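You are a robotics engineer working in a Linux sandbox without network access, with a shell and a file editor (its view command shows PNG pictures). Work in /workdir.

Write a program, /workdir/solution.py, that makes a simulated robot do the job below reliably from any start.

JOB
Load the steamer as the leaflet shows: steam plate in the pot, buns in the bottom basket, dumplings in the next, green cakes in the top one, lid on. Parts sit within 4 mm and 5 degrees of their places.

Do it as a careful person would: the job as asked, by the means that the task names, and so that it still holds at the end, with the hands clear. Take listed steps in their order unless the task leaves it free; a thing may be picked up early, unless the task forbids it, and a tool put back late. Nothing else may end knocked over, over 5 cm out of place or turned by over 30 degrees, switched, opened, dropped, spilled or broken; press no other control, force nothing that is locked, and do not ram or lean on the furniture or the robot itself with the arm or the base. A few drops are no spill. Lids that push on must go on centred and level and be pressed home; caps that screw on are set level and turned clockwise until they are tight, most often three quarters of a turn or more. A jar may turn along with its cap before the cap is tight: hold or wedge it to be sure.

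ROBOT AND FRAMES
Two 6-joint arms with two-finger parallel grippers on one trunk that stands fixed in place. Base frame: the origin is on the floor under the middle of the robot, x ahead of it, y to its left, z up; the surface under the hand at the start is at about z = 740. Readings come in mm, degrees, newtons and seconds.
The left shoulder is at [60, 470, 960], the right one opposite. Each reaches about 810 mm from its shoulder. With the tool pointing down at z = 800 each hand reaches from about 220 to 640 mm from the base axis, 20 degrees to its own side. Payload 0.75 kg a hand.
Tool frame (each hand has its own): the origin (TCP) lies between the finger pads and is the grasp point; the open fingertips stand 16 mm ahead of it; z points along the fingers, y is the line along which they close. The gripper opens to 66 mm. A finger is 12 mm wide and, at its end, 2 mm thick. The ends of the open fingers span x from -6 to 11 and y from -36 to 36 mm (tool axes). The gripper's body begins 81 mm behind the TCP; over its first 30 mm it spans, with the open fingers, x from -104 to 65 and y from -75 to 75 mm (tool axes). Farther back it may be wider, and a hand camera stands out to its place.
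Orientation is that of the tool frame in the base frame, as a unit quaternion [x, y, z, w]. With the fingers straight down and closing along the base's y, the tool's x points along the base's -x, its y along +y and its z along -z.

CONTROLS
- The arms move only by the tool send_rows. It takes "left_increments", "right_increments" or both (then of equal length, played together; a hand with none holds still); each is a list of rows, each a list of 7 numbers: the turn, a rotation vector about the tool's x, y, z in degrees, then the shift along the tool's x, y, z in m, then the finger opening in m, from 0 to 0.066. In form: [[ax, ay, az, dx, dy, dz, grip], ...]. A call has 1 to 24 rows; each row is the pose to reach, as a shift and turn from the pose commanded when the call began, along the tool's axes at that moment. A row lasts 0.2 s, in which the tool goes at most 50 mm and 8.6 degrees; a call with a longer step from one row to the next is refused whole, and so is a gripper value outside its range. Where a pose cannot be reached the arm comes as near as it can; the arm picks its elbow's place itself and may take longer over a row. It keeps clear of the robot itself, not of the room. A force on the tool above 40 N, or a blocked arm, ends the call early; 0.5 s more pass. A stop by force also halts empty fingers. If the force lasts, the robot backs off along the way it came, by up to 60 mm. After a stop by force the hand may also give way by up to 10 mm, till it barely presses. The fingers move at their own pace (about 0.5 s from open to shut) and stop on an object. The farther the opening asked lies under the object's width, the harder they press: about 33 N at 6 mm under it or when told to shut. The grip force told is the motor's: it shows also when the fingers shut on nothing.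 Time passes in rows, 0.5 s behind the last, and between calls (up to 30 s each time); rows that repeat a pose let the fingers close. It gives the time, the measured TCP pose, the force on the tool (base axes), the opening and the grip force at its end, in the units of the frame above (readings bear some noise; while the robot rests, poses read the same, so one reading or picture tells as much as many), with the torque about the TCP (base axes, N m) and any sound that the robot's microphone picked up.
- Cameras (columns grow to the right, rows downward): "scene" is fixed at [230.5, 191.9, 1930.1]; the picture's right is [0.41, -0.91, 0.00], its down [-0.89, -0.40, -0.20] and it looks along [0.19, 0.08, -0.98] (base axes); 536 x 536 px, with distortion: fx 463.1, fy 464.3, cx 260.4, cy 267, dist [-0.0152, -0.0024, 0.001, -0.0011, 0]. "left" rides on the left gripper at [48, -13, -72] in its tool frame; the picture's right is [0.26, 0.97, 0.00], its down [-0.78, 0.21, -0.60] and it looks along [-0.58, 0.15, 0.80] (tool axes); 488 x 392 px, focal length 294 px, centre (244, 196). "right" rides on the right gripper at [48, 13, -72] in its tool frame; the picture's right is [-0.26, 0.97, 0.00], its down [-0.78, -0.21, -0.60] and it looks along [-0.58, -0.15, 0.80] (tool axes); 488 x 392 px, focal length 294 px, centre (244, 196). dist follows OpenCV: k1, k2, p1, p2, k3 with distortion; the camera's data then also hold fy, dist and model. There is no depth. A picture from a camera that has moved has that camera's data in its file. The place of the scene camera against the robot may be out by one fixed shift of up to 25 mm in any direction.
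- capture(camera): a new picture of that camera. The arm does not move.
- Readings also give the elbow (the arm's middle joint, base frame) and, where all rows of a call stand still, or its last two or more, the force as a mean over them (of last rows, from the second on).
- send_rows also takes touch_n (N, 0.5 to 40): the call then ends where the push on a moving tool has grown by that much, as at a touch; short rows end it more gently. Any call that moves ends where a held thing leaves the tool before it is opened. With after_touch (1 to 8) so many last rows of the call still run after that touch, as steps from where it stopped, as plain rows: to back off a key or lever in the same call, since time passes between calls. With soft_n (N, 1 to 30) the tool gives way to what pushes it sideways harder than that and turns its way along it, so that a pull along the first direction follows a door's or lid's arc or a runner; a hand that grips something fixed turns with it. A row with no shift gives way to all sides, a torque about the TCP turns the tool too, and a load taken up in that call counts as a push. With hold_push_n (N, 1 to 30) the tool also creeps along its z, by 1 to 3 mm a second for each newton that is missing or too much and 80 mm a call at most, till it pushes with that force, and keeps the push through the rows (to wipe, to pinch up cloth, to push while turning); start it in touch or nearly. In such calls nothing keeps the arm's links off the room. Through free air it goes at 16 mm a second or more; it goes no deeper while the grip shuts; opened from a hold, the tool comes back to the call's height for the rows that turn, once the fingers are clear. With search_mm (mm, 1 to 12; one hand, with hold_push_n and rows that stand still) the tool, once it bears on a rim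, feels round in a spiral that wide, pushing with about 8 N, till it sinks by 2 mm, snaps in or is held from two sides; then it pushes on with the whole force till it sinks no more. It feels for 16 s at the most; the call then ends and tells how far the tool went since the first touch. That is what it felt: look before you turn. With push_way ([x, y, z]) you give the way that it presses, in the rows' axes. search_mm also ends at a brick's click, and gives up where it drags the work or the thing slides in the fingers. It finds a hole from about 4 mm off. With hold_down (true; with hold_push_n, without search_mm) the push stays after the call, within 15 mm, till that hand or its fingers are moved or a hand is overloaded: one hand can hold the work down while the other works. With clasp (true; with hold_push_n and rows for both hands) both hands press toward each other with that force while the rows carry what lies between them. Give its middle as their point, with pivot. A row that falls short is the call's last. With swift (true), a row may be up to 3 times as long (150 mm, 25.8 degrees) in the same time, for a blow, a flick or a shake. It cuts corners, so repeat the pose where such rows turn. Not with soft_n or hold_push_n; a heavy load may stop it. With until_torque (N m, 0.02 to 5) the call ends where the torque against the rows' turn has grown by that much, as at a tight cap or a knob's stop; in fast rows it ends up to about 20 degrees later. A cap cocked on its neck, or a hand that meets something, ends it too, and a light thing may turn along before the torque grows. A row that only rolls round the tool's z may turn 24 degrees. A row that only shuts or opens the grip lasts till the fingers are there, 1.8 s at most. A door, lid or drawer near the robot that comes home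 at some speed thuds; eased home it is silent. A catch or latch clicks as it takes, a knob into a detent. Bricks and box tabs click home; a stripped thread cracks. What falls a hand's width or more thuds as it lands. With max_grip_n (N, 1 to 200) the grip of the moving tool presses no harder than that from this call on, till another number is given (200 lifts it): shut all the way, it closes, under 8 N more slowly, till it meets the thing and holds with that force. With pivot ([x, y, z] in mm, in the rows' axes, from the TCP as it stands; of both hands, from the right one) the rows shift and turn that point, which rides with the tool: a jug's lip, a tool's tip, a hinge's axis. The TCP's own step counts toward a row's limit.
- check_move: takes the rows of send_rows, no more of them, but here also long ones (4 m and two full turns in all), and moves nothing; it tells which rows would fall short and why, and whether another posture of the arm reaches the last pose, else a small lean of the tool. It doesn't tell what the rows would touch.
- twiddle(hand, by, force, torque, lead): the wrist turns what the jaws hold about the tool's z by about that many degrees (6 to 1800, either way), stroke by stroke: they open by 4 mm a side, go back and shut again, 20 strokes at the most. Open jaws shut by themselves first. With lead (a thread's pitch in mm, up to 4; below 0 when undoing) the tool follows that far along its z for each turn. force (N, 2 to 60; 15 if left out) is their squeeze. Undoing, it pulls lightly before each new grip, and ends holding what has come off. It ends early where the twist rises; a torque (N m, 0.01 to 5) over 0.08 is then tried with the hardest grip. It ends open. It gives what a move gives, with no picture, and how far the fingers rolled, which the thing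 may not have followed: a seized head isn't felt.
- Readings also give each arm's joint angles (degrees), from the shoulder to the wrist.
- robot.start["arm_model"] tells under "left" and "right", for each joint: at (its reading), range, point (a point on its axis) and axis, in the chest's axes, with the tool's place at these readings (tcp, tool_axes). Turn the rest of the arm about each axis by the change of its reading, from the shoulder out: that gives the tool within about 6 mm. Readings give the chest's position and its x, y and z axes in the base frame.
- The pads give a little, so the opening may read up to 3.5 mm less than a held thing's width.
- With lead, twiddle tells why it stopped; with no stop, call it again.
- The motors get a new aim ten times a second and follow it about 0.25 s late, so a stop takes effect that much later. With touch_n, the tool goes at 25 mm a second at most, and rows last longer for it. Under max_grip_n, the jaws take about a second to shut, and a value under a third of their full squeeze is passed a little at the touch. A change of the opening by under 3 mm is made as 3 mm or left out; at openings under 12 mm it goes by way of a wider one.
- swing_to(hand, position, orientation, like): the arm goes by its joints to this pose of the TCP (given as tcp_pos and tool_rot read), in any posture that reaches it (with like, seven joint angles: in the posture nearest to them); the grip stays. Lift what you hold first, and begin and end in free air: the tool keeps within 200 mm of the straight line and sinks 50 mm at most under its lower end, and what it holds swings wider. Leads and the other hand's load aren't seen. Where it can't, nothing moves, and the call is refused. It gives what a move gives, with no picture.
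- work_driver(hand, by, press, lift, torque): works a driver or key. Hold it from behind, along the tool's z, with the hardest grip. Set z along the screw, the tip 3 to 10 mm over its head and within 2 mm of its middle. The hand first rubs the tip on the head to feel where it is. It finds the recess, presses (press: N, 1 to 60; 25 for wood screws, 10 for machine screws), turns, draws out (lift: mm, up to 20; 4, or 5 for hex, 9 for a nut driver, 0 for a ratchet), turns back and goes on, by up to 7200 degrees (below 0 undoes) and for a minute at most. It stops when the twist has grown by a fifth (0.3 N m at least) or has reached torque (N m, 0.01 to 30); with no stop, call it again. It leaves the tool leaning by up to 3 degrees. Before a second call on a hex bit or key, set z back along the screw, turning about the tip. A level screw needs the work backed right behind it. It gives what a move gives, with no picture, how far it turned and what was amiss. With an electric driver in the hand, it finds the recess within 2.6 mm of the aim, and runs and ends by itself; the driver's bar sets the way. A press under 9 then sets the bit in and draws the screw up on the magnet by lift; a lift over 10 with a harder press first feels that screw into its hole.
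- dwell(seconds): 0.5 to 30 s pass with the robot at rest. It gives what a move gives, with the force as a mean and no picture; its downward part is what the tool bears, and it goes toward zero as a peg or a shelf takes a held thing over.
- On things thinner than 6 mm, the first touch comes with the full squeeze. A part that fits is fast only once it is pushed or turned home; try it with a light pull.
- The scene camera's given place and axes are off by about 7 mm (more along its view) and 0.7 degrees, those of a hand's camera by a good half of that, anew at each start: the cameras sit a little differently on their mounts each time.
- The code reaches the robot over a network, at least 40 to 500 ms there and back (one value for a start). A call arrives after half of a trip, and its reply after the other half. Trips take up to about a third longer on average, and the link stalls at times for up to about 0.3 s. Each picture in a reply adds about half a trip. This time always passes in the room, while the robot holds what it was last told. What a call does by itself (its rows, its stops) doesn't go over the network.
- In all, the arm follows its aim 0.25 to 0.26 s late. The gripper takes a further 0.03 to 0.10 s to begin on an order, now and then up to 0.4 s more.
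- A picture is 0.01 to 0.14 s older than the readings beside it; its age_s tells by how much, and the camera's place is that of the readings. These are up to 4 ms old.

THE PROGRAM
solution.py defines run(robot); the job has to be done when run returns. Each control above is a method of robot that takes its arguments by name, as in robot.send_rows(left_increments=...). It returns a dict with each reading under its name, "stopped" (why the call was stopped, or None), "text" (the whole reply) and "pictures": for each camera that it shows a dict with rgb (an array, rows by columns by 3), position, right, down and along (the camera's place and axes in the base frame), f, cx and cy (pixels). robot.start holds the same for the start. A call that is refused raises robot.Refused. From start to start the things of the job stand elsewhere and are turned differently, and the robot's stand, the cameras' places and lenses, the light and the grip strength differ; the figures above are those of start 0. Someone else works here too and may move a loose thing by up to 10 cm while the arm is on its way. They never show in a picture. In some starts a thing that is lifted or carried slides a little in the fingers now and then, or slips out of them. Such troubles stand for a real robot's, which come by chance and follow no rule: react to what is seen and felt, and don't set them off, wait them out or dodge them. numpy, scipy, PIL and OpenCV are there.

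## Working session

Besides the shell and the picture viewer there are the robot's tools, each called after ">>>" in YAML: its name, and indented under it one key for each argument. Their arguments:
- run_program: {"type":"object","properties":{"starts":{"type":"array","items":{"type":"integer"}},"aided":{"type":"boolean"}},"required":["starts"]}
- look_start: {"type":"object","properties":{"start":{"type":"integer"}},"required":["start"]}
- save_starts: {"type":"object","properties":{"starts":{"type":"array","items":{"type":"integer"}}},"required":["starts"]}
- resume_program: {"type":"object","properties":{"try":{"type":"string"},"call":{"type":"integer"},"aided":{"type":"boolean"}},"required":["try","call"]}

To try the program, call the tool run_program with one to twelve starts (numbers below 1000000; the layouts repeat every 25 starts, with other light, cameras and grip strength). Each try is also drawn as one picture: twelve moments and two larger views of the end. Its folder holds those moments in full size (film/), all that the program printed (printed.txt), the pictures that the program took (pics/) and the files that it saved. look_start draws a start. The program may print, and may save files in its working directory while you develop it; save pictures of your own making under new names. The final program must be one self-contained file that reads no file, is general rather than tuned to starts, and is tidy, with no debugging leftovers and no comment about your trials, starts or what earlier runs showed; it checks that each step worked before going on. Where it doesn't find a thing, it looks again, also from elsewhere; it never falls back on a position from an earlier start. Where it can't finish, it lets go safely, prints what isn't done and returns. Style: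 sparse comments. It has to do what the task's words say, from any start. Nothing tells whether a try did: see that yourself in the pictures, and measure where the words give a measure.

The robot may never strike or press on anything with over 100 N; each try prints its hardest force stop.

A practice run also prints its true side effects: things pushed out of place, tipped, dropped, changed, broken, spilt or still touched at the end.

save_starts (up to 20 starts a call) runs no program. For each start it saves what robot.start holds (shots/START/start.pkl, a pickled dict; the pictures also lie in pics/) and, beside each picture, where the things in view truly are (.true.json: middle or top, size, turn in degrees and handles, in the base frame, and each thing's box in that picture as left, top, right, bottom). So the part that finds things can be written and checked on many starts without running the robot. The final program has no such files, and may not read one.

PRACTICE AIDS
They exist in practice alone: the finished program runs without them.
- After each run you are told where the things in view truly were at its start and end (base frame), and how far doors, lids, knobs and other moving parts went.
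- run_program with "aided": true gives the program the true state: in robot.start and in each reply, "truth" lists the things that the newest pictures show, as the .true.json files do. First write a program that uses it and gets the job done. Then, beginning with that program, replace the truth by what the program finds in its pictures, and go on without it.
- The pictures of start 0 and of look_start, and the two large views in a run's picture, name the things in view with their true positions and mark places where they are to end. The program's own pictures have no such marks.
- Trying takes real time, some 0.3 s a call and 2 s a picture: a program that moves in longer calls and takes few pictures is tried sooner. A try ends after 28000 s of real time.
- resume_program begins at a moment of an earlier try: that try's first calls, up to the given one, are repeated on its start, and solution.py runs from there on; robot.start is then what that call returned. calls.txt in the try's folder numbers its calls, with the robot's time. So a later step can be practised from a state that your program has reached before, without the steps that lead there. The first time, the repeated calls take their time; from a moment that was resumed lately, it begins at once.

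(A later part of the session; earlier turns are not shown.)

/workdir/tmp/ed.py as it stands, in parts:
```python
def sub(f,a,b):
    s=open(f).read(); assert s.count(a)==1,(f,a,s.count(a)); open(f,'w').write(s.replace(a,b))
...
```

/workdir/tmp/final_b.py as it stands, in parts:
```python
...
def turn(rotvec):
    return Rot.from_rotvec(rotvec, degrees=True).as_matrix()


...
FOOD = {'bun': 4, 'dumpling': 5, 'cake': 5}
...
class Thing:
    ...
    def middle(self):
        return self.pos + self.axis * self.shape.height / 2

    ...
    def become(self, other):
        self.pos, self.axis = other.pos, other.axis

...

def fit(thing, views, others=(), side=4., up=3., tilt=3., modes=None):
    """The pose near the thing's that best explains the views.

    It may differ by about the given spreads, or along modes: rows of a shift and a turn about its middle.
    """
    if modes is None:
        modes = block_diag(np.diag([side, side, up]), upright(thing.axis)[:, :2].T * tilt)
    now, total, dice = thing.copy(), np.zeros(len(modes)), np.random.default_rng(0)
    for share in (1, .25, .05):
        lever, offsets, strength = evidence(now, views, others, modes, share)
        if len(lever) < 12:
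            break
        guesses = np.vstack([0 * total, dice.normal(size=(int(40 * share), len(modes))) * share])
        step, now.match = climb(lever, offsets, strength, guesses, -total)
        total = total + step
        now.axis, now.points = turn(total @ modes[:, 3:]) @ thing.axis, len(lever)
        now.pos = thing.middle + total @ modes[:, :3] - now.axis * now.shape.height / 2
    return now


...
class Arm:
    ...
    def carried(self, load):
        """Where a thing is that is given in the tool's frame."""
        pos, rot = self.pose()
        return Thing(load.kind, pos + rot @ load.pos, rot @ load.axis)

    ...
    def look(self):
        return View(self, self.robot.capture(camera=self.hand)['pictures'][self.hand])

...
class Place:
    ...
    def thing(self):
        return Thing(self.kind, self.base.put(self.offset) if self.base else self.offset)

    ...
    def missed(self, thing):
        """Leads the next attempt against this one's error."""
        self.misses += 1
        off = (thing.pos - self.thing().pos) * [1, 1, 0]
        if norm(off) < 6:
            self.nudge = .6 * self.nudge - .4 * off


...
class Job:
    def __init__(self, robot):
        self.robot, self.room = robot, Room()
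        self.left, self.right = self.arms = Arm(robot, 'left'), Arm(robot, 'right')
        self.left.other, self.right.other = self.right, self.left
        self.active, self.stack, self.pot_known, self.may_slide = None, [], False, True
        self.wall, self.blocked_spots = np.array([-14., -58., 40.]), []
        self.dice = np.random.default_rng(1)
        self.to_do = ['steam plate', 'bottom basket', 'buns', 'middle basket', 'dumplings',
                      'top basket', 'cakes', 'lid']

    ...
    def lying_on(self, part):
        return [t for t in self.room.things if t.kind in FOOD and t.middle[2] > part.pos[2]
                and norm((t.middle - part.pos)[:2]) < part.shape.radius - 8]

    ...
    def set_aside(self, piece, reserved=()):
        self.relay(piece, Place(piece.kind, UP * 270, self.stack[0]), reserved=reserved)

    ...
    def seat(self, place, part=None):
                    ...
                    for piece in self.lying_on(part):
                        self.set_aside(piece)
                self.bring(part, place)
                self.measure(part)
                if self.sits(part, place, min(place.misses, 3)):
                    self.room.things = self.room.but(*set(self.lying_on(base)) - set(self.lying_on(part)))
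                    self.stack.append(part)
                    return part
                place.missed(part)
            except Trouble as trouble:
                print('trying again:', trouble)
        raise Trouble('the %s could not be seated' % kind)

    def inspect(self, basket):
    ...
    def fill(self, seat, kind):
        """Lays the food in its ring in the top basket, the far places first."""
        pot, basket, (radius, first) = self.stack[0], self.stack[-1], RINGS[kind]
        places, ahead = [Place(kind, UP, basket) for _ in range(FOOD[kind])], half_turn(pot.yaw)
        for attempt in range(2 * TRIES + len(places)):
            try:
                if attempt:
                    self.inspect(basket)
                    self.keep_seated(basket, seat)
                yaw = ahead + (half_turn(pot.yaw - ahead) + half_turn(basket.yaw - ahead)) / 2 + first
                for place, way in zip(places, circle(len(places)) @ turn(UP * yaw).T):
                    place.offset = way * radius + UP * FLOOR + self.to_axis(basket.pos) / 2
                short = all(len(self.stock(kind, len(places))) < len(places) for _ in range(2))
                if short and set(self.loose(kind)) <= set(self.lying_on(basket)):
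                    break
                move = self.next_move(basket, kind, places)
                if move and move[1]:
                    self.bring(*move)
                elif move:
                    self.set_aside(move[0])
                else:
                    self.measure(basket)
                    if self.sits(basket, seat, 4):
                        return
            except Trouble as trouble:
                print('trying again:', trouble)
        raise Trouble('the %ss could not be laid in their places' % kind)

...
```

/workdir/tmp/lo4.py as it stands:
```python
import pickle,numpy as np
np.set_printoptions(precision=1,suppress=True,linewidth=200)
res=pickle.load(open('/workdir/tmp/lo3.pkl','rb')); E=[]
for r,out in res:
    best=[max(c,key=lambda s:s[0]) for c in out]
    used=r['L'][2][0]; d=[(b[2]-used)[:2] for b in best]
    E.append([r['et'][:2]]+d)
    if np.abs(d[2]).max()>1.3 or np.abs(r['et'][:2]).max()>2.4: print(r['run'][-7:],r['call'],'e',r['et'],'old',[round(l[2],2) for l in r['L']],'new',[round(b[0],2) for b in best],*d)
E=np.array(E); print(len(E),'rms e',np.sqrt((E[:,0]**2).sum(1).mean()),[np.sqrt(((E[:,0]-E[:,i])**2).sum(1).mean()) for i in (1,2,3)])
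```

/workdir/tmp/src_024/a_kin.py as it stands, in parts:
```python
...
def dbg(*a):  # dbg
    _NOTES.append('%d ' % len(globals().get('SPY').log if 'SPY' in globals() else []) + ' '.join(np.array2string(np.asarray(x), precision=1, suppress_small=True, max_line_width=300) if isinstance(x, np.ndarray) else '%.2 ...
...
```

```bash
cd /workdir; sed -n 270,600p src/e_job.py
```

```text
    def search(self, thing):
        """Looks around for a thing that is no longer where it was, and then all over the table."""
        dbg('SEARCH', thing.kind, thing.pos)
        arm, centre, views, used = self.nearer_arm(thing), Thing('lid', thing.pos), [], []
        for _ in range(5):
            views.append(self.view(arm, centre, (-40, 0, 180), used=used))
            used.append(views[-1].pos)
            if len(views) < 2:
                continue
            # What fell may have nudged its neighbours or taken their place.
            gone = [t for t in self.room.but(thing) if len(used) > 2 and t.kind in FOOD and apart(t, centre) < 180
                    and self.refit(t, views, presence(t), side=4., up=1., tilt=2.) is False]
            others = self.room.but(thing, *gone)
            for seen in detect(thing.kind, views, others, self.levels(thing.kind), 1, self.room.real):
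                thing.become(seen)
                dbg('found', thing.middle, float(thing.tilt), float(seen.match), seen.points, len(gone))
                if self.examine(thing):
                    self.room.things = self.room.but(*[t for t in gone if clash(t, thing)])
                    return
                views = []
        self.room.things.remove(thing)
        self.stock(thing.kind, len(self.loose(thing.kind)) + 1)
        raise Trouble('a %s had gone from its place' % thing.kind)

    def confirm(self, thing):
        if not self.examine(thing):
            self.search(thing)

    # ------------------------------------------------------------ planning

    def pick_costs(self, arm, thing, things, roomy=(18, 8)):
        pos, rot = around(thing, *grasps(thing)[:2], YAWS)
        ways, width = [-rot[..., 2] * APPROACH, UP * LIFT], GRIPS[thing.kind][2]
        return np.array([self.room.rate(arm, pos, rot, ways, min(width + k, OPEN), things + [thing]) for k in roomy])

    def put_costs(self, arm, place, things, pos, rot, yaws=YAWS):
        return self.room.rate(arm, *place.poses(pos, rot, yaws), [UP * LIFT], GRIPS[place.kind][2] + 6, things)

    def choose_release(self, piece, place):
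        """Sets how far the food leans and hovers as it is let go, so that the fingers clear the basket's rim."""
        (pos, rot, cost), totals = grasps(place.thing()), {}
        for place.lean, place.hover in itertools.product((0., 4., 8., 12., 16.), (0., 4.)):
            best = (self.put_costs(self.left, place, self.room.but(piece), pos, rot).min(1) + cost).min()
            totals[place.lean, place.hover] = best + place.lean / 2 + 1.3 * place.hover
        place.lean, place.hover = min(totals, key=totals.get)
        dbg('  lean', place.lean, place.hover, np.array(list(totals.values())))

    def plan(self, arm, thing, place):
        """Cost, tool pose and opening of the best grasp that also serves at the place."""
        others, (pos, rot, cost) = self.room.but(thing), grasps(thing)
        pick = self.pick_costs(arm, thing, others) + cost[:, None]
        for failed in thing.failed_grasps:
            unlike = between(around(thing, pos, rot, YAWS)[1].reshape(-1, 3, 3), failed)
            pick += 10 * ramp(unlike, 35, 15).reshape(len(pos), -1)
        put = self.put_costs(arm, place, others, pos, rot, YAWS + (0 if place.yaw is None else place.yaw - thing.yaw))
        any_way = put.min(1, keepdims=True)
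        if place.yaw is not None:
            any_way = np.minimum(any_way + 20, np.minimum(put, np.roll(put, len(YAWS) // 2, 1)))
        total = pick + any_way
        k, g, y = np.unravel_index(np.argmin(total), total.shape)
        pos, rot = around(thing, pos[g:g + 1], rot[g:g + 1], YAWS[y:y + 1])
        dbg('  plan', arm.hand, thing.kind, 'grasp', int(g), 'yaw', float(YAWS[y]), 'cost', float(pick[k, g, y]), float(total[k, g, y]))
        return total[k, g, y], pos[0, 0], rot[0, 0], min(GRIPS[thing.kind][2] + (18, 8)[k], OPEN)

    def level_spots(self, radius):
        spots = GRID[::4, ::4].reshape(-1, 3)
        edge = self.room.off_board(spots)
        on_table = np.array([cv2.pointPolygonTest(self.room.extent, tuple(s[:2]), True) > 0 for s in spots])
        spots = spots[(edge < -28) | (on_table & (edge > radius + 8))]
        for blocked in self.blocked_spots:
            spots = spots[norm((spots - blocked)[:, :2]) > 40]
        return spots + np.outer(self.room.level(spots), UP)

    def best_relay(self, thing, place, things, tip, hover):
        """Cost, arm, place and food in the way for bringing the thing to where the left arm can take it on."""
        pos, rot, cost = grasps(Thing(thing.kind, thing.pos))
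        final = self.put_costs(self.left, place, things, pos, rot).min(1) + cost
        pos, rot, cost = grasps(thing)
        spots = self.level_spots(thing.shape.radius)
        gaps = np.array([norm((spots - t.pos)[:, :2]) - t.shape.radius - 14 * (t.kind == 'pot')
                         for t in things]) - thing.shape.radius
        movable = [thing.kind not in FOOD and t.kind in FOOD and t in self.room.things for t in things]
        cleared = (gaps < 10) & np.array(movable)[:, None]
        room = np.where(cleared, 99, gaps).min(0)
        crowding = np.where(room > 8, 8 * np.exp(-abs(room) / (60 if tumbled(thing) else 12)), np.inf)
        crowding += (6 * cleared.sum(0) + norm(spots - thing.pos) / 80
                     + 10 * (thing.kind in FOOD) * self.room.exposure(spots))
        best = np.inf, None, None, []
        for arm in self.arms:
            pick, tried = self.pick_costs(arm, thing, things).min((0, 2)) + cost, []
            far = np.array([norm((spots - shoulder(hand))[:, :2]) for hand in ('left', arm.hand)])
            for i in np.argsort(crowding + (np.maximum(far - 560, 0) ** 2).sum(0) / 2500):
                if (len(tried) < 10 and pick.min() + crowding[i] < best[0]
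                        and all(norm(spots[i] - s) > 25 for s in tried)):
                    tried.append(spots[i])
                    there = Place(thing.kind, spots[i], None, tip, hover)
                    rest = list(itertools.compress(things, ~cleared[:, i]))
                    put = self.put_costs(arm, there, rest, pos, rot).min(1)
                    retake = self.pick_costs(self.left, Thing(thing.kind, spots[i]), rest, (18,)).min((0, 2))
                    total = (pick + put).min() + crowding[i] + (retake + final).min()
                    if total < best[0]:
                        best = total, arm, there, list(itertools.compress(things, cleared[:, i]))
        dbg('  relay', thing.kind, tip, hover, float(best[0]), best[1] and best[1].hand, best[2] and best[2].offset, [t.kind for t in best[3]])
        return best

    # ------------------------------------------------------------ handling

    def approach(self, arm, thing, place):
        """Brings the open fingers before the thing and measures it. Returns the tool pose and opening that grasp it."""
        cost, pos, rot, opening = self.plan(arm, thing, place)
        views = [self.view(arm, thing, like=rot, used=[pos - rot[..., 2] * APPROACH + rot @ arm.mount()[0]])]
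        tilt, least = 8. if thing.kind in ('dumpling', 'cake') and not tumbled(thing) else 2., presence(thing)
        for attempt in range(5):
            before = thing.middle
            if not (self.refit(thing, views, least, side=4. if attempt else 7., up=3. if attempt else 2., tilt=tilt)
                    and fit(thing, views[-1:], self.room.but(thing), side=2., up=2., tilt=2.).match > least):
                thing.failed_grasps.append(rot)
                self.search(thing)
                raise Trouble('the %s had been moved' % thing.kind)
            if thing.kind == 'basket':
                thing.yaw = slat_direction(thing, views)
            if attempt < 2:
                self.check_neighbours(thing, views[-1])
            pos = pos + thing.middle - before
            if attempt and norm(pos - arm.pose()[0] - rot[..., 2] * APPROACH) < 9:
                return pos, rot, opening
            cost, pos, rot, opening = self.plan(arm, thing, place)
            if cost > 4 * BEARABLE:
                raise Trouble('the %s cannot be grasped there' % thing.kind)
            self.travel(arm, arm.joints(pos - rot[..., 2] * APPROACH, rot))
            views[1:] = [arm.look()]
        raise Trouble('the %s does not keep still' % thing.kind)

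    def check_neighbours(self, thing, view):
        for other in self.room.but(thing, *self.stack):
            if apart(other, thing) < 130 + thing.shape.radius:
                if self.refit(other, [view], presence(other) - .1, side=3., up=1., tilt=1.) is False:
                    self.confirm(other)

    def take(self, arm, thing, place):
        pos, rot, opening = self.approach(arm, thing, place)
        radius, _, width, force = GRIPS[thing.kind]
        thing.failed_grasps.append(rot)
        arm.set_fingers(opening)
        arm.line(pos, rot)
        for _ in range(3):
            arm.set_fingers(0., max_grip_n=force)
            if arm.width < width + 2.5:
                break
            arm.lower(-2.)
        dbg('grasped', thing.kind, arm.width, (arm.pose()[0] - pos) @ rot)
        if not width - 3.3 < arm.width < width + 2.5:
            raise Trouble('the grasp missed the %s' % thing.kind)
        pos, rot = arm.taken_at = arm.pose()
        self.room.things.remove(thing)
        arm.load = Thing(thing.kind, (thing.pos - pos) @ rot, thing.axis @ rot)
        arm.load.pos[1] += radius * np.sign(arm.load.middle[1]) - arm.load.middle[1]
        arm.load.yaw = None if thing.yaw is None else thing.yaw - heading(rot)
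        arm.grasp = arm.load.copy()
        for way in self.way_up(arm):
            arm.line(pos + way, rot)
        self.check_load(arm)
        if radius:
            # A basket swings about the pinched spot as the pads close on its wall.
            arm.load.yaw += np.degrees((arm.load.middle - arm.grasp.middle)[0] / arm.grasp.middle[1])

    def way_up(self, arm):
        """The legs of the lift. Food is kept low until it is away from the table's edge."""
        (pos, rot), middle, exposure = arm.pose(), arm.carried(arm.load).middle, self.room.exposure
        least, best = 2 * LIFT * exposure(middle) * (arm.load.kind in FOOD), [UP * LIFT]
        for low, far, angle in itertools.product((14, 26, 38), (25, 50, 75), (0, 20, -20, 40, -40, 60, -60)):
            way = turn(UP * angle) @ [far, 0, 0]
            risk = low * exposure(middle) + LIFT * exposure(middle + way) + far / 4
            if risk < least:
                legs = [UP * low, way + UP * low, way + UP * LIFT]
                path = arm.joints(pos + np.vstack([np.linspace(a, b, 9)[1:] for a, b in zip(legs, legs[1:])]), rot)
                if (in_range(path).all()
                        and self.room.gaps(*body(arm, path, arm.width, arm.load), self.room.things).min() > 7):
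                    least, best = risk, legs
        dbg('  inward', best[-2], float(exposure(middle))) if len(best) > 1 else None
        return best

    def check_load(self, arm):
        """Refits the load, which can slide between the pads and swing about their line."""
        if arm.grasp.axis[2] > -.5:  # held from below or from the side, only to be turned over
            return
        (pos, rot), guess = arm.pose(), arm.carried(arm.grasp)
        turns = rot.T * np.array([[1.], [1. if guess.kind == 'bun' else 4.], [1.]])
        slides = np.array([[2.1, 0, 1.3], [0, .5, 0], [-.3, 0, .5]]) if guess.kind in FOOD else np.diag([3., .5, 3.])
        modes = np.vstack([np.c_[slides @ rot.T, np.zeros((3, 3))],
                           np.c_[np.cross(np.radians(turns), guess.middle - pos - rot @ PINCH), turns]])
        seen = fit(guess, [arm.look()], modes=modes)
        dbg('  load', (seen.middle - guess.middle) @ rot, 'axis', 57.3 * (seen.axis - guess.axis) @ rot, 'match', float(seen.match), seen.points, arm.width)
        if seen.points > 15 and seen.match > (.7 if seen.kind == 'plate' else .4):
            arm.load.become(Thing(seen.kind, (seen.pos - pos) @ rot, seen.axis @ rot))

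    def put_pose(self, arm, place, keep=False):
        """The tool pose that stands the load on its place: the best one, or the one turned as now."""
        (pos, rot), held, goal = arm.pose(), arm.carried(arm.load), place.thing()
        pos, rot = ((pos - held.pos) @ upright(held.axis))[None], (upright(held.axis).T @ rot)[None]
        turned = heading(tipped(goal.shape, pos, rot, place.tip)[1][0])
        yaws, extra = heading(arm.pose()[1]) - turned + (np.zeros(1) if keep else np.arange(-180, 180, 5.)), 0
        if place.yaw is not None:
            twist = half_turn(place.yaw - arm.load.yaw - heading(arm.pose()[1]))
            extra = 0 if keep else 20 * (np.arange(-180, 180, 5) % 180 != 0) + abs(np.arange(-180, 180, 5) + twist) / 30
            yaws = yaws + (0 if keep and abs(twist) > 15 else twist)
        if not keep:
            cost = self.put_costs(arm, place, self.room.things, pos, rot, yaws)[0] + extra
            dbg('  put', float(cost.min()))
            if cost.min() > 4 * BEARABLE:
                raise Trouble('the %s cannot be put down as it is held' % held.kind)
            yaws = yaws[[np.argmin(cost)]]
        pos, rot = place.poses(pos, rot, yaws)
        return pos[0, 0] + place.nudge, rot[0, 0]

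    def put(self, arm, thing, place):
        pos, rot = self.put_pose(arm, place)
        self.travel(arm, arm.joints(pos + UP * LIFT, rot))
        if place.base:
            self.watch_pot()
        self.check_load(arm)
        above, press = (0. if place.hover else 5., .5) if thing.kind in FOOD else (17., 2.5)
        pos, rot = self.put_pose(arm, place, keep=True)
        if thing.kind == 'plate' and place.base:  # centred before it enters the pot's collar
            arm.settle(arm.joints(pos + UP * 29, rot), 1., arm.load.pos)
            above = 6.
        arm.line(*arm.pose(arm.raised(arm.joints(pos, rot), above)))
        if thing.kind not in ('cake', 'plate'):  # their outlines are unsure this low down
            self.check_load(arm)
        pos, rot = self.put_pose(arm, place, keep=True)
        if place.base:
            arm.settle(arm.raised(arm.joints(pos, rot), above), .65, arm.load.pos)
        if not place.hover:
            arm.lower(arm.pose()[0][2] - pos[2] + press)
        dbg('  down', arm.carried(arm.load).pos - place.thing().pos, float(arm.carried(arm.load).tilt))
        if arm.pose()[0][2] - pos[2] > 10:
            arm.line(pos + UP * LIFT, rot, 8.)
            if place.base:
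                self.pot_known = False
            else:
                self.blocked_spots.append(place.offset)
            raise Trouble('something is in the way of the %s' % thing.kind)
        self.release(arm, thing, None if place.tip else place.thing())

    def release(self, arm, thing, there=None):
        thing.become(there or arm.carried(arm.load))
        thing.yaw = None if arm.load.yaw is None else arm.load.yaw + heading(arm.pose()[1])
        self.room.things.append(thing)
        arm.load = None
        self.back_off(arm, thing)

    def back_off(self, arm, thing):
        arm.set_fingers(min(GRIPS[thing.kind][2] + (6 if thing.kind in FOOD else 14), OPEN))
        pos, rot = arm.pose()
        for way in (UP * LIFT, -rot[:, 2] * LIFT, UP * LIFT / 2):
            if in_range(arm.joints(pos + way, rot), .08):
                return arm.line(pos + way, rot, 8.)

    def transfer(self, arm, thing, place):
        dbg('TRANSFER', arm.hand, thing.kind, thing.pos, place.thing().pos, place.tip)
        try:
            self.take(arm, thing, place)
            self.put(arm, thing, place)
            thing.failed_grasps.clear()
        except Exception as trouble:
            dbg('failed:', trouble)
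            self.recover(arm, thing, isinstance(trouble, Slip))
            raise

    def recover(self, arm, thing, slipped):
        """Frees the hand after a transfer went wrong: puts the load back, or looks where it fell."""
        if not arm.load:
            if arm.opening < OPEN:
                self.back_off(arm, thing)
                self.confirm(thing)
            return
        pos, rot = arm.taken_at
        for _ in range(3):
            try:
                if not slipped and norm(arm.pose()[0] - pos) > 8:
                    self.travel(arm, arm.joints(pos + UP * LIFT, rot))
                    arm.line(pos, rot, 8.)
            except Trouble as trouble:
                print('while putting back:', trouble)
                slipped = isinstance(trouble, Slip)
        if slipped:
            thing.failed_grasps.clear()
        below = Thing(thing.kind, arm.carried(arm.load).middle)
        floors = [t.pos[2] + (FLOOR if thing.kind in FOOD else t.shape.height)
                  for t in self.stack if apart(t, below) < t.shape.radius]
        below.pos[2] = max(floors + [self.room.level(below.pos)])
        self.release(arm, thing, below)
        self.search(thing)

    def relay(self, thing, place, to_beat=np.inf, reserved=()):
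        """Sets the thing down where the left arm gets at it well, unless that costs more than given.

        Food that has tumbled is turned towards upright on the way.
        """
        ways, things = [(0., 0., 0.)], self.room.but(thing) + list(reserved)
        if tumbled(thing):
            # Each way is an extra cost, the tilt that is left and the height of the release.
            most = RIGHTS_ITSELF[thing.kind]
            ways = [(0., most / 2, 0.), (4., most, 0.), (14., most, 10.), (28., most, 22.)]
            ways += [(35., 100., 0.)] * (thing.tilt > 135 and thing.kind != 'bun') + [(100., thing.tilt, 0.)]
        options = [(np.inf,) * 5]
        for extra, tip, hover in ways:
            if options[0][0] > extra + 12:
                option = self.best_relay(thing, place, things, tip, hover)
                options = sorted(options + [(extra + option[0], *option)], key=lambda option: option[0])
        _, cost, arm, there, in_way = options[0]
        if min(cost, to_beat) > 3 * BEARABLE:
            self.confirm(thing)
            raise Trouble('the %s is out of reach' % thing.kind)
        if cost >= to_beat:
            return False
        for piece in in_way:
            self.set_aside(piece, [there.thing()])
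        overturned = tumbled(thing)
        self.transfer(arm, thing, there)
        if overturned:
            self.search(thing)
        return True

    def set_aside(self, piece, reserved=()):
        self.relay(piece, Place(piece.kind, UP * 270, self.stack[0]), reserved=reserved)

    def make_room(self, piece):
        """Takes a neighbour away from food that is hemmed in."""
        def effort(thing, *without):
            return min(self.pick_costs(arm, thing, self.room.but(thing, *without)).min() for arm in self.arms)
```

```bash
cd /workdir; cat tmp/lo3.py; cat tmp/lo.py; python3 tmp/lo4.py; cat build.sh final.py
```

```text
import sys; sys.path.insert(0,'/workdir')
from dev import *
from multiprocessing import Pool
rows=pickle.load(open('tmp/lo.pkl','rb'))
def shifted(t,modes,v):
    axis=turn(v@modes[:,3:])@t.axis
    return Thing(t.kind,t.middle+v@modes[:,:3]-axis*t.shape.height/2,axis)
def one(run):
    R=Run(run); res=[]
    for r in rows:
        if r['run']!=run or r['kind']!='basket': continue
        fs=[f for f in R.fits if f['call']<=r['call'] and f['by'].startswith('check_load')][-3:]; out=[]
        for f in fs:
            g,(v,),_,k,o=R.case(f); p,rot=v.arm.pose(v.q); rng=np.random.default_rng(1); c=[]
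            for i in range(14):
                s=fit(shifted(g,k['modes'],rng.normal(size=6)*(i>0)),[v],modes=k['modes']*(1 if i==0 else .6))
                c.append((s.match,s.points,(s.pos-p)@rot,s.axis@rot))
            out.append(c)
        res.append((r,out))
    return res
if __name__=='__main__':
    cv2.setNumThreads(1)
    res=sum(Pool(2).map(one,sorted({r['run'] for r in rows})),[]); pickle.dump(res,open('tmp/lo3.pkl','wb'))
import sys; sys.path.insert(0,'/workdir')
from dev import *
import re
rows=[]
for run in sorted(glob.glob('runs/02[235]_*')):
    R=Run(run); txt=open(run+'/notes.txt').read()
    for m in re.finditer(r'(\d+) TRANSFER left (basket|lid) \[(.*?)\] \[(.*?)\]',txt):
        goal=np.array(m[4].split(),float); c0=int(m[1])
        if goal[2]<800: continue
        s=re.compile(r'(\d+) SEATED \w+ \[(.*?)\] pot \[.*?\] ([\d.]+) ([\d.]+) (\d)').search(txt,m.end()); nx=re.compile('TRANSFER').search(txt,m.end())
        if not s or (nx and nx.start()<s.start()): continue
        fs=[f for f in R.fits if c0<f['call']<=int(s[1]) and f['by'].startswith('check_load')]
        if len(fs)!=3: continue
        L=[]
        for f in fs:
            e=R.log[f['views'][0][0]][2]['pictures']['left']; a=R.arms['left']
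            axes=Rot.from_matrix(np.transpose([e[k] for k in ('right','down','along')])); rot=axes.as_matrix()@CAM_ROT['left'].T
            p,r=a.pose(inverse('left',e['position']-rot@CAM_POS['left'],rot))
            L.append(((f['out'][1]-p)@r,f['out'][2]@r,f['match'],f['points']))
        c=-r@(L[2][0]-L[1][0]); e=np.array(s[2].split(),float)
        rows.append(dict(run=run,call=fs[2]['call'],kind=m[2],z=goal[2],c=c,e=e,et=r.T@e,ct=r.T@c,tilt=float(s[3]),miss=int(s[5]),L=L,d=np.degrees(L[2][1]-L[1][1])))
pickle.dump(rows,open('tmp/lo.pkl','wb'))
for lo,hi in ((800,850),(850,900),(900,940),(940,999)):
    rs=[r for r in rows if lo<r['z']<hi]; c=np.array([r['c'][:2] for r in rs]); e=np.array([r['e'][:2] for r in rs]); et=np.array([r['et'][:2] for r in rs])
    print(lo,len(rs),'rms e %.2f c %.2f e-c %.2f e-c/2 %.2f slope %.2f'%(np.sqrt((e**2).sum(1).mean()),np.sqrt((c**2).sum(1).mean()),np.sqrt(((e-c)**2).sum(1).mean()),np.sqrt(((e-c/2)**2).sum(1).mean()),(e*c).sum()/(c*c).sum()),'tool-frame mean',et.mean(0),'sd',et.std(0))
for r in rows:
    if norm(r['c'][:2])>1.6 or norm(r['e'][:2])>2.6 or r['tilt']>1.1: print(r['run'][-7:],r['call'],r['kind'][0],round(r['z']),r['miss'],'c',r['ct'][:2].round(1),'e',r['et'].round(1),r['tilt'],'daxis',r['d'][:2].round(1),[(round(l[2],2),l[3]) for l in r['L']])
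start60 385 e [ 1.2  2.2 -0.2] old [0.63, 0.63, 0.51] new [0.68, 0.63, 0.59] [2.7 2.7] [3.3 0.4] [4.3 1.8]
start61 140 e [ 1.9 -0.5 -0.1] old [0.78, 0.72, 0.65] new [0.79, 0.75, 0.77] [ 1.4 -0.3] [ 2.8 -1.6] [ 2.8 -1.6]
start62 502 e [ 1.4  0.3 -0.3] old [0.45, 0.68, 0.44] new [0.78, 0.68, 0.7] [ 3.4 -0.4] [3.3 1.2] [3.5 1.2]
start64 586 e [-0.9  1.4  0. ] old [0.78, 0.57, 0.54] new [0.78, 0.6, 0.61] [-3.7  0.9] [-3.1  0.2] [-3.3  0.7]
start65 331 e [ 2.9 -0.6 -0.3] old [0.75, 0.6, 0.59] new [0.76, 0.6, 0.62] [ 0.7 -1.4] [0.6 0.5] [ 1.1 -1.6]
start70 468 e [-0.8  2.6 -0.3] old [0.77, 0.6, 0.63] new [0.78, 0.62, 0.63] [-1.9  1.9] [-0.4  0.5] [0. 0.]
start71 488 e [-3.4  1.9 -1.9] old [0.77, 0.62, 0.61] new [0.77, 0.62, 0.62] [-5.9  0.8] [-1.1  0.6] [-5.2  0.5]
start71 515 e [1.3 0.4 0.1] old [0.75, 0.75, 0.73] new [0.75, 0.75, 0.76] [-0.  -0.5] [ 0.  -0.1] [-1.5  0.3]
start72 557 e [-4.4  0.2 -1.2] old [0.86, 0.55, 0.75] new [0.86, 0.66, 0.75] [-9.1 -0.3] [ 1.7 -2. ] [0. 0.]
start72 593 e [ 3.  -0.5 -0.2] old [0.76, 0.74, 0.75] new [0.76, 0.74, 0.75] [-0.4 -0.1] [-0.3 -0.1] [0. 0.]
start74 575 e [-1.4  1.  -0.2] old [0.69, 0.63, 0.58] new [0.7, 0.63, 0.61] [-1.3  1.1] [-1.8  1. ] [-1.4  0.8]
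start76 205 e [-0.1  1.6 -0.1] old [0.59, 0.68, 0.73] new [0.76, 0.68, 0.74] [-1.7 -0.5] [-0.4 -0.1] [-1.3 -0.8]
start76 632 e [ 4.8  0.6 -2.7] old [0.78, 0.41, 0.41] new [0.78, 0.65, 0.65] [5.7 0.2] [ 6.3 -1. ] [ 6.3 -1.2]
start76 663 e [ 1.2 -0.6 -0.2] old [0.63, 0.65, 0.59] new [0.64, 0.68, 0.64] [5.9 0.3] [ 3.6 -0.5] [ 4.7 -1.3]
start77 305 e [-2.5  0.8 -0.5] old [0.66, 0.65, 0.65] new [0.7, 0.65, 0.65] [-2.4  0.5] [0.3 0.1] [-0.5 -0.1]
start78 232 e [ 7.9 -0.8 -4.2] old [0.39, 0.42, 0.5] new [0.67, 0.65, 0.82] [ 0.5 -1.2] [ 0.3 -1.3] [11.1 -1.4]
start78 261 e [ 2.   0.3 -0. ] old [0.69, 0.44, 0.48] new [0.69, 0.66, 0.65] [2.7 0.9] [3.4 0.8] [3.7 0.8]
start78 582 e [-2.   0.2  0.1] old [0.6, 0.59, 0.58] new [0.63, 0.61, 0.61] [-2.5 -0.4] [-2.6 -0.5] [-3.2 -0.2]
start79 557 e [ 1.9 -0.7 -0. ] old [0.72, 0.65, 0.65] new [0.73, 0.66, 0.66] [0.1 0.3] [-0.   1.9] [0.2 1.8]
start80 203 e [-2.5  0.5 -0.4] old [0.83, 0.78, 0.61] new [0.83, 0.78, 0.63] [-3.5  0.4] [-1.8  0.6] [ 2.2 -0.4]
tart100 178 e [-1.8  0.5 -0.1] old [0.79, 0.72, 0.66] new [0.81, 0.79, 0.78] [-4.4  0.4] [-4.5 -0. ] [-4.4 -0.1]
tart102 160 e [-1.1  0.8 -0.4] old [0.69, 0.67, 0.67] new [0.72, 0.74, 0.73] [-2.4 -0.7] [-1.6 -0.7] [-1.7 -0.7]
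tart104 524 e [-2.2  2.1 -0.1] old [0.71, 0.53, 0.54] new [0.71, 0.54, 0.59] [-3.   1.8] [-0.6 -0. ] [-3.4  0.6]
tart105 598 e [ 1.7 -2.6 -0.5] old [0.71, 0.63, 0.61] new [0.71, 0.64, 0.61] [ 0.1 -0.2] [0.2 0.1] [0.1 0.1]
start96 548 e [-2.   1.4 -2. ] old [0.65, 0.64, 0.63] new [0.7, 0.65, 0.64] [-4.1  0.6] [-0.9  0.4] [-4.1  0.5]
start96 576 e [2.7 1.4 0.4] old [0.54, 0.52, 0.56] new [0.54, 0.54, 0.56] [0.5 0.4] [-0.6  0.3] [0. 0.]
start96 603 e [ 5.  -0.1 -0.3] old [0.65, 0.64, 0.55] new [0.67, 0.66, 0.67] [ 5.6 -0.4] [ 6.9 -1.1] [ 6.9 -1.1]
start96 632 e [ 0.8 -0.1 -2. ] old [0.64, 0.66, 0.58] new [0.64, 0.66, 0.65] [3.2 0.1] [ 4.1 -0.8] [ 4.5 -0.4]
start99 562 e [ 1.2 -1.3  0.4] old [0.71, 0.61, 0.61] new [0.72, 0.62, 0.63] [ 1.  -2.3] [ 0.8 -2. ] [ 1.1 -2.2]
133 rms e 1.8021761416543511 [np.float64(1.7269541914941602), np.float64(1.9877928397380606), np.float64(1.6963146263495754)]
#!/bin/bash
cd /workdir/src; cat a_*.py b_*.py c_*.py d_*.py e_*.py ${1:+../probes/$1} z_dev.py > ../solution.py; cd ..; python3 -c "import solution"
import glob,re,sys
src=''.join(open(f).read() for f in sorted(glob.glob('/workdir/src/[a-e]_*.py')))
lines=[l for l in src.split('\n') if 'dbg(' not in l and '# dbg' not in l]
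out='\n'.join(lines)
compile(out,'solution.py','exec')
open(sys.argv[1] if len(sys.argv)>1 else '/workdir/solution.py','w').write(out)
print(len(lines),'lines; longest',max(map(len,lines)))
```

```bash
cd /workdir; cp -r src tmp/src_025; cat tmp/ed.py; sed -e "s/r\['kind'\]!='basket'/r['kind']!='lid'/; s/lo3.pkl/lo3l.pkl/" tmp/lo3.py > tmp/lo3l.py; time python3 tmp/lo3l.py; sed -e "s/lo3.pkl/lo3l.pkl/" tmp/lo4.py > tmp/lo4l.py; python3 tmp/lo4l.py
```

```text
def sub(f,a,b):
    s=open(f).read(); assert s.count(a)==1,(f,a,s.count(a)); open(f,'w').write(s.replace(a,b))
V,Z,A,R,J='src/b_vis.py','src/b_zfit.py','src/c_arm.py','src/d_room.py','src/e_job.py'
43 rms e 0.9767291629524826 [np.float64(0.9640644647344745), np.float64(0.9610496510070807), np.float64(0.9264065622337027)]
real	1m2.031s
user	1m46.905s
sys	0m1.158s
```

```bash
cd /workdir; cat src/c_arm.py; grep -n 'SEATED\|TRANSFER left basket\|  load\|  down' runs/025_start96/notes.txt | awk -F: '$1>0' | sed -n '/^[0-9]*:5[2-9][0-9] \|^[0-9]*:6[0-4][0-9] /p' | cut -c1-170
```

```text
# ---------------------------------------------------------------- one arm

# Friction holds a joint within a band about its sagged command. Degrees, and degrees per m of lever.
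SAG = np.array([[0, -.26, .2, 0, .05, 0], [0, 3.6, .15, 6.4, 4.3, 0]])
BAND = np.array([[.15, .13, .31, .11, .14, .18], [0, 2., .24, 1.3, 1.3, 0]])


class Arm:
    def __init__(self, robot, hand):
        self.robot, self.hand = robot, hand
        self.other = self.load = self.grasp = self.taken_at = None
        self.cal, self.shift, self.bias = np.zeros(12), np.zeros(3), np.zeros(6)
        self.grey, self.signs = np.full(3, 115.), np.where([1, 0, 0, 1, 0, 1], -SIDE[hand], 1)
        self.note(robot.start)
        self.aim, self.adrift, self.opening = self.q, False, OPEN

    def note(self, reply):
        q = np.radians(np.delete(reply[self.hand + '_joint angles'], 2)) * self.signs
        fine = inverse(self.hand, np.array(reply[self.hand + '_tcp_pos']), forward(self.hand, q)[1])
        self.q = fine if np.abs(fine - q).max() < .005 else q
        self.width = reply[self.hand + '_gripper_width']

    def pose(self, q=None):
        """Where the tool really is at these joint readings."""
        pos, rot = forward(self.hand, (self.q if q is None else q) + np.radians(self.cal[:6]))
        return pos + self.shift, rot

    def joints(self, pos, rot):
        return inverse(self.hand, pos - self.shift, rot) - np.radians(self.cal[:6])

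    def carried(self, load):
        """Where a thing is that is given in the tool's frame."""
        pos, rot = self.pose()
        return Thing(load.kind, pos + rot @ load.pos, rot @ load.axis)

    def mount(self):
        return CAM_POS[self.hand] + self.cal[6:9], turn(self.cal[9:]) @ CAM_ROT[self.hand]

    def camera(self, q):
        (pos, rot), (at, axes) = self.pose(q), self.mount()
        return pos + rot @ at, rot @ axes

    def unhidden(self, width):
        """Mask of the pixels that the fingers leave free."""
        mask = np.ones(SIZE[::-1], np.uint8)
        for finger in fingers(FINGER_HULL, width):
            cv2.fillConvexPoly(mask, cv2.convexHull(project(finger, *self.mount()).round().astype(np.int32)), 0)
        return cv2.erode(mask, np.ones((7, 7)), borderValue=0)

    def look(self):
        return View(self, self.robot.capture(camera=self.hand)['pictures'][self.hand])

    def swing(self, q):
        pos, rot = forward(self.hand, q)
        self.adrift = False
        self.command(q, self.robot.swing_to, hand=self.hand, position=pos.tolist(),
                     orientation=Rot.from_matrix(rot).as_quat().tolist(),
                     like=np.insert(np.degrees(q) * self.signs, 2, 0).tolist())

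    def command(self, aim, control, **arguments):
        try:
            reply = control(**arguments)
        except self.robot.Refused as refusal:
            raise Trouble(refusal)
        self.aim = aim
        for arm in (self, self.other):
            arm.note(reply)
        short = 'out of reach' in reply['text']
        if reply['stopped'] or short:  # rows count from the commanded pose, which is now known only roughly
            self.aim, self.adrift = self.q - self.play(self.q)[0], True
        if self.load and (self.width < 5 or 'left the tool' in (reply['stopped'] or '')):
            raise Slip('the %s slipped out of the fingers' % self.load.kind)
        if reply['stopped']:
            raise Trouble('the %s arm was %s' % (self.hand, reply['stopped'].split(';')[0]))
        if short:
            raise Trouble('the %s arm fell short' % self.hand)

    def play(self, q):
        """How far the joints sag at this posture, and half the width of their friction band."""
        _, wrist, rot = links(self.hand, q + np.vstack([np.zeros(6), np.eye(6)]) / 1000)
        height = wrist[:, 2] + rot[:, 2, 2] * HAND / 2
        lever = height[0] - height[1:]
        return np.radians(SAG[0] + SAG[1] * lever) + self.bias, np.radians(BAND[0] + BAND[1] * abs(lever))

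    def strides(self, path, mm, degrees):
        pos, rot = forward(self.hand, path)
        angle = Rot.from_matrix(np.swapaxes(rot[:-1], 1, 2) @ rot[1:]).magnitude()
        angle = np.degrees(np.maximum(angle, np.abs(np.diff(path, axis=0)).max(1)))
        return np.maximum(norm(np.diff(pos, axis=0)) / mm, angle / degrees) + 1e-6

    def follow(self, path, pace=30., touching=False):
        """Runs along joint waypoints, leading by the friction band, and ends with the command in its middle."""
        path = np.vstack([self.q, path])
        along = np.r_[0, np.cumsum(self.strides(path, pace, 3 + pace / 10))]
        n = int(np.ceil(along[-1])) + 1
        speed = np.minimum(1, np.minimum(np.arange(1, n + 1) / 2.5, np.arange(n, 0, -1) / 3.5))
        at = np.cumsum(speed) / speed.sum() * along[-1]
        steps, aims = np.transpose([np.interp(at, along, joint) for joint in path.T]), []
        for q, earlier in zip(steps, np.vstack([path[[0] * 4], steps])):
            sag, band = self.play(q)
            aims.append(q - sag + np.clip(4 * (q - earlier), -band, band))
        self.send(aims + aims[-1:] * 3 + [path[-1] - sag])
        if not touching:
            self.bias += np.clip(.3 * (self.q - path[-1]), -.003, .003)
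        dbg('   follow', self.hand, n, self.pose()[0] - self.pose(path[-1])[0], np.degrees(self.q - path[-1]), self.width, np.degrees(self.bias))

    def line(self, pos, rot, pace=12.):
        """Moves the tool straight to this pose."""
        here, now = self.pose()
        share = np.linspace(0, 1, 9)[1:, None]
        swing = Rot.from_matrix(rot @ now.T).as_rotvec(degrees=True)
        path = self.joints(here + share * (pos - here), turn(share * swing) @ now)
        if not in_range(path[-1], np.radians(5)):
            raise Trouble('a pose is out of reach')
        self.follow(path, pace)

    def raised(self, q, height):
        """These joints with the tool lifted by the shoulder alone."""
        return q - np.eye(6)[1] * height / norm((forward(self.hand, q)[0] - shoulder(self.hand))[:2])

    def settle(self, q, within, point=np.zeros(3)):
        """Corrects till a point that rides with the tool is that close to where these joints put it."""
        goal, axes = self.pose(q)
        for _ in range(5):
            pos, rot = self.pose()
            if norm((pos - goal + (rot - axes) @ point) * [1, 1, .3]) < within:
                break
            self.follow([q], 12.)

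    def lower(self, height):
        self.follow([self.raised(self.q, -height)], 4., touching=True)

    def set_fingers(self, opening, **options):
        self.opening = opening
        for _ in range(4):
            before = self.width
            self.send([self.aim] * 3, **options)
            if abs(self.width - before) < .5 or abs(self.width - opening) < 1:
                break

    def send(self, aims, **options):
        aims = np.vstack([self.aim, aims])
        parts = np.ceil(self.strides(aims, 46., 8.)).astype(int)
        aims = np.vstack([np.linspace(a, b, n + 1)[1:] for a, b, n in zip(aims, aims[1:], parts)])
        for batch in np.array_split(aims, int(np.ceil(len(aims) / 24))):
            (start, axes), (pos, rot) = forward(self.hand, self.aim), forward(self.hand, batch)
            rows = np.c_[Rot.from_matrix(axes.T @ rot).as_rotvec(degrees=True),
                         (pos - start) @ axes / 1000, np.full(len(batch), self.opening / 1000)]
            self.command(batch[-1], self.robot.send_rows, **{self.hand + '_increments': rows.tolist()}, **options)
833:524 SEATED basket [-0.9  0.7  0.8] pot [-0.8  0.7] 0.10 0.50 4
849:532 SEATED basket [-0.7  0.8  0.5] pot [-0.7  0.9] 0.12 0.50 4
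851:532 TRANSFER left basket [461.2 697.8 739.3] [508.8 197.7 920.4] 0.00
863:543   load [-3.1  0.3 -2.8] axis [ 0.2 -2.2  0.1] match 0.65 143 10.10
868:546   load [-0.8 -0.7 -4.2] axis [-1.1 -1.8  0.1] match 0.64 139 10.30
870:548   load [-1.  -1.  -2.3] axis [-1.3 -0.9  0. ] match 0.63 137 10.10
875:552   down [0.2 0.4 2.9] 0.17
887:561 SEATED basket [ 2.4 -0.2  2. ] pot [ 2.4 -0.2] 1.64 0.50 0
889:561 TRANSFER left basket [511.4 197.3 922.4] [509.  197.5 920.5] 0.00
902:571   load [ 3.3  0.1 -1. ] axis [0.5 0.2 0. ] match 0.54 58 10.10
907:574   load [ 2.   0.2 -1.2] axis [6.1 0.2 0.3] match 0.52 66 10.10
909:576   load [ 2.2  0.1 -0.9] axis [2.1 0.6 0. ] match 0.56 60 10.10
913:579   down [-0.5 -0.3  1.9] 0.39
925:588 SEATED basket [-2.5  1.7 -0.2] pot [-2.6  1.7] 0.07 1.50 1
927:588 TRANSFER left basket [506.4 199.5 920.3] [508.9 197.8 920.5] 0.00
941:598   load [3.1 0.4 2.4] axis [0.2 1.  0. ] match 0.65 119 10.80
946:601   load [3.5 0.8 1.3] axis [-0.1  0.8  0. ] match 0.64 120 10.80
948:603   load [ 0.1  0.5 -1.8] axis [ 4.8 -0.2  0.2] match 0.55 126 10.80
954:608   down [ 0.5 -0.6  1.6] 0.10
966:617 SEATED basket [-3.2  3.8  0.1] pot [-3.2  3.9] 0.15 1.50 2
968:617 TRANSFER left basket [505.8 201.6 920.6] [509.  197.8 920.5] 0.00
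982:627   load [2.5 0.9 1.4] axis [ 0.7 -0.3  0. ] match 0.64 118 10.30
987:630   load [2.8 0.4 2. ] axis [0.  0.6 0. ] match 0.66 114 10.30
989:632   load [ 1.7  0.3 -1.3] axis [ 3.6 -0.6  0.1] match 0.58 123 10.30
994:636   down [ 1.9 -2.6  2.9] 0.47
1006:645 SEATED basket [-0.6  0.6  2. ] pot [-0.6  0.7] 2.28 2.00 3
```

```bash
cd /workdir; cat > tmp/e26.py <<'EOF'
from ed import *
sub(Z,'''def fit(thing, views, others=(), side=4.''','''def varied(thing, change):
    """The thing after a shift and a turn about its middle."""
    axis = turn(change[3:]) @ thing.axis
    return Thing(thing.kind, thing.middle + change[:3] - axis * thing.shape.height / 2, axis)


def fit(thing, views, others=(), side=4.''')
sub(Z,'''        total = total + step
        now.axis, now.points = turn(total @ modes[:, 3:]) @ thing.axis, len(lever)
        now.pos = thing.middle + total @ modes[:, :3] - now.axis * now.shape.height / 2
''','''        total, now.points = total + step, len(lever)
        now.become(varied(thing, total @ modes))
''')
sub(J,'''        seen = fit(guess, [arm.look()], modes=modes)
''','''        views = [arm.look()]
        fits = [fit(guess, views, modes=modes)]
        if guess.kind == 'basket':  # one of its rims is easily taken for another
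            starts = [arm.carried(arm.load)] + [varied(guess, v @ modes) for v in self.dice.normal(size=(14, 6))]
            fits += [fit(start, views, modes=.6 * modes) for start in starts]
        seen = max(fits, key=lambda t: t.match)
''')
sub(J,"self.nudge = .6 * self.nudge - .4 * off","self.nudge = .6 * self.nudge - (.4 if thing.kind in FOOD else .25) * off")
sub(J,"self.wall, self.blocked_spots = np.array([-14., -58., 40.]), []","self.wall, self.blocked_spots, self.filled = np.array([-14., -58., 40.]), [], {}")
sub(J,'''                place.missed(part)
            except''','''                place.missed(part)
                if place.misses == 2 and base in self.filled and not self.lying_on(part):
                    self.set_aside(part)  # to check the basket below, which it may have nudged
                    self.fill(*self.filled[base])
            except''')
sub(J,'''                    if self.sits(basket, seat, 4):
                        return
''','''                    if self.sits(basket, seat, 4):
                        self.filled[basket] = seat, kind
                        return
''')
EOF
PYTHONPATH=tmp python3 tmp/e26.py; ls probes; cat src/z_dev.py; cat > probes/force_miss.py <<'EOF'


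_sits = Job.sits
_forced = {}
def sits(self, part, place, slack):
    ok = _sits(self, part, place, slack)
    if slack < 2 and len(self.stack) >= 3 and part not in self.stack and part.kind in ('basket', 'lid') and len(self.stack) != 3:
        dbg('FORCED MISS')
        return False
    if slack == 4 and len(self.stack) == 4 and part in self.filled and _forced.get(part, 0) < 2:
        _forced[part] = _forced.get(part, 0) + 1
        dbg('FORCED RESEAT')
        return False
    return ok
Job.sits = sits
EOF
./build.sh force_miss.py
```

```text
settle.py
stress.py
tumble.py


# dev logging
import pickle as _pk, time as _time, traceback as _tb, sys as _sys
_FITS, _JOB = [], []
class _Spy:
    def __init__(s, robot):
        s._r = robot; s.start = robot.start; s.Refused = robot.Refused; s.log = [('start', {}, s._strip(robot.start))]
    def _strip(s, r):
        r = dict(r)
        if r.get('pictures'): r['pictures'] = {k: {a: b for a, b in v.items() if a != 'rgb'} for k, v in r['pictures'].items()}
        return r
    def __getattr__(s, name):
        def call(**k):
            try: r = getattr(s._r, name)(**k)
            except s.Refused as e:
                s.log.append((name, k, {'refused': str(e)})); raise
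            s.log.append((name, k, s._strip(r))); return r
        return call
_look, _fit, _init = Arm.look, fit, Job.__init__
def _spy_look(arm):
    v = _look(arm); v.index = len(SPY.log) - 1; return v
def _spy_init(job, robot):
    _init(job, robot); _JOB.append(job)
def fit(thing, views, others=(), *a, **k):
    k.update(zip(('side', 'up', 'tilt'), a)); out = _fit(thing, views, others, **k); t = lambda o: (o.kind, o.pos.copy(), o.axis.copy())
    _FITS.append(dict(call=len(SPY.log), by=_sys._getframe(1).f_code.co_name + '<' + _sys._getframe(2).f_code.co_name, guess=t(thing), views=[(v.index, v.arm.hand, v.width) for v in views], others=[t(o) for o in others], k=k, out=t(out), match=out.match, points=out.points))
    return out
Arm.look, Job.__init__ = _spy_look, _spy_init
_run = run
def run(robot, where='.'):
    global SPY
    SPY = spy = _Spy(robot); t = _time.time(); c = _time.process_time()
    try: _run(spy)
    except Exception: print(_tb.format_exc()[-330:]); _NOTES.append(_tb.format_exc())
    finally:
        if where == '.':
            _pk.dump(spy.log, open('log.pkl', 'wb'))
            open('notes.txt', 'w').write('\n'.join(_NOTES))
        _pk.dump(dict(fits=_FITS, arms={a.hand: (a.cal, a.shift, a.grey) for a in _JOB[0].arms}), open(where + '/fits.pkl', 'wb'))
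        print('calls', len(spy.log), 'real', round(_time.time() - t), 'cpu', round(_time.process_time() - c))
```

>>> run_program:
  starts: [96,78]

```text
start 96: the program ran to its end; ended at 3262 s after 1338 calls; force stops 0; side effects: none; picture: runs/026_start96/film.png
truly, at the start (base frame, mm): steamer pot middle [515.0, 200.0, 788.0], turned -30.0 degrees; steam plate middle [550.0, -188.0, 751.0], turned -89.0 degrees; bamboo steamer basket middle [520.0, 405.0, 766.0], turned -90.0 degrees; frozen white bun middle [284.0, 221.0, 764.0], turned -90.0 degrees; frozen white bun middle [362.0, 221.0, 764.0], turned -53.0 degrees; frozen white bun middle [284.0, 142.0, 764.0], turned -16.0 degrees; frozen white bun middle [362.0, 142.0, 764.0], turned 21.0 degrees; bamboo steamer basket middle [465.0, 700.0, 766.0], turned 174.0 degrees; frozen yellow dumpling middle [284.0, 71.0, 764.0], turned -90.0 degrees; frozen yellow dumpling middle [251.0, 18.0, 764.0], turned 0.0 degrees; frozen yellow dumpling middle [325.0, -36.0, 764.0], turned -51.0 degrees; frozen yellow dumpling middle [271.0, -124.0, 764.0], turned 56.0 degrees; frozen yellow dumpling middle [258.0, -57.0, 764.0], turned -90.0 degrees; bamboo steamer basket middle [325.0, 395.0, 766.0], turned -40.0 degrees; frozen green rice cake middle [296.0, -244.0, 758.0], turned -93.0 degrees; frozen green rice cake middle [467.0, -328.0, 750.0], turned -14.0 degrees
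truly, at the end (base frame, mm): steamer pot middle [515.0, 200.0, 788.0], turned -30.0 degrees; bamboo steamer basket middle [514.0, 202.0, 856.0], turned -29.0 degrees; bamboo steamer basket middle [515.0, 203.0, 946.0], turned 149.0 degrees; bamboo steamer basket middle [516.0, 202.0, 901.0], turned -28.0 degrees; bamboo steamer lid middle [515.0, 203.0, 988.0], turned -75.0 degrees
the steamer is loaded
calls 1339 real 3773 cpu 614

start 78: the program ran to its end; ended at 2803 s after 1117 calls; force stops 0; side effects: none; picture: runs/026_start78/film.png
truly, at the start (base frame, mm): steamer pot middle [615.0, 150.0, 788.0], turned -30.0 degrees; steam plate middle [608.0, -253.0, 751.0], turned 174.0 degrees; bamboo steamer basket middle [656.0, 379.0, 766.0], turned 174.0 degrees; frozen white bun middle [366.0, 165.0, 764.0], turned -89.0 degrees; frozen white bun middle [444.0, 166.0, 764.0], turned -52.0 degrees; frozen white bun middle [367.0, 86.0, 764.0], turned -15.0 degrees; frozen white bun middle [445.0, 87.0, 764.0], turned 22.0 degrees; bamboo steamer basket middle [468.0, 607.0, 766.0], turned 2.0 degrees; frozen yellow dumpling middle [369.0, 15.0, 764.0], turned -89.0 degrees; frozen yellow dumpling middle [447.0, 16.0, 764.0], turned -52.0 degrees; frozen yellow dumpling middle [382.0, -42.0, 764.0], turned -75.0 degrees; frozen yellow dumpling middle [447.0, -87.0, 764.0], turned -4.0 degrees; frozen yellow dumpling middle [363.0, -284.0, 764.0], turned 4.0 degrees; bamboo steamer basket middle [425.0, 345.0, 766.0], turned -40.0 degrees; frozen green rice cake middle [427.0, -392.0, 750.0], turned 50.0 degrees; frozen green rice cake middle [464.0, -247.0, 758.0], turned 27.0 degrees
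truly, at the end (base frame, mm): steamer pot middle [582.0, 169.0, 788.0], turned -30.0 degrees; bamboo steamer basket middle [580.0, 169.0, 856.0], turned 148.0 degrees; bamboo steamer basket middle [583.0, 170.0, 946.0], turned -30.0 degrees; bamboo steamer basket middle [582.0, 169.0, 901.0], turned -30.0 degrees; bamboo steamer lid middle [583.0, 169.0, 988.0], turned -17.0 degrees
the steamer is loaded
calls 1118 real 3167 cpu 387
```

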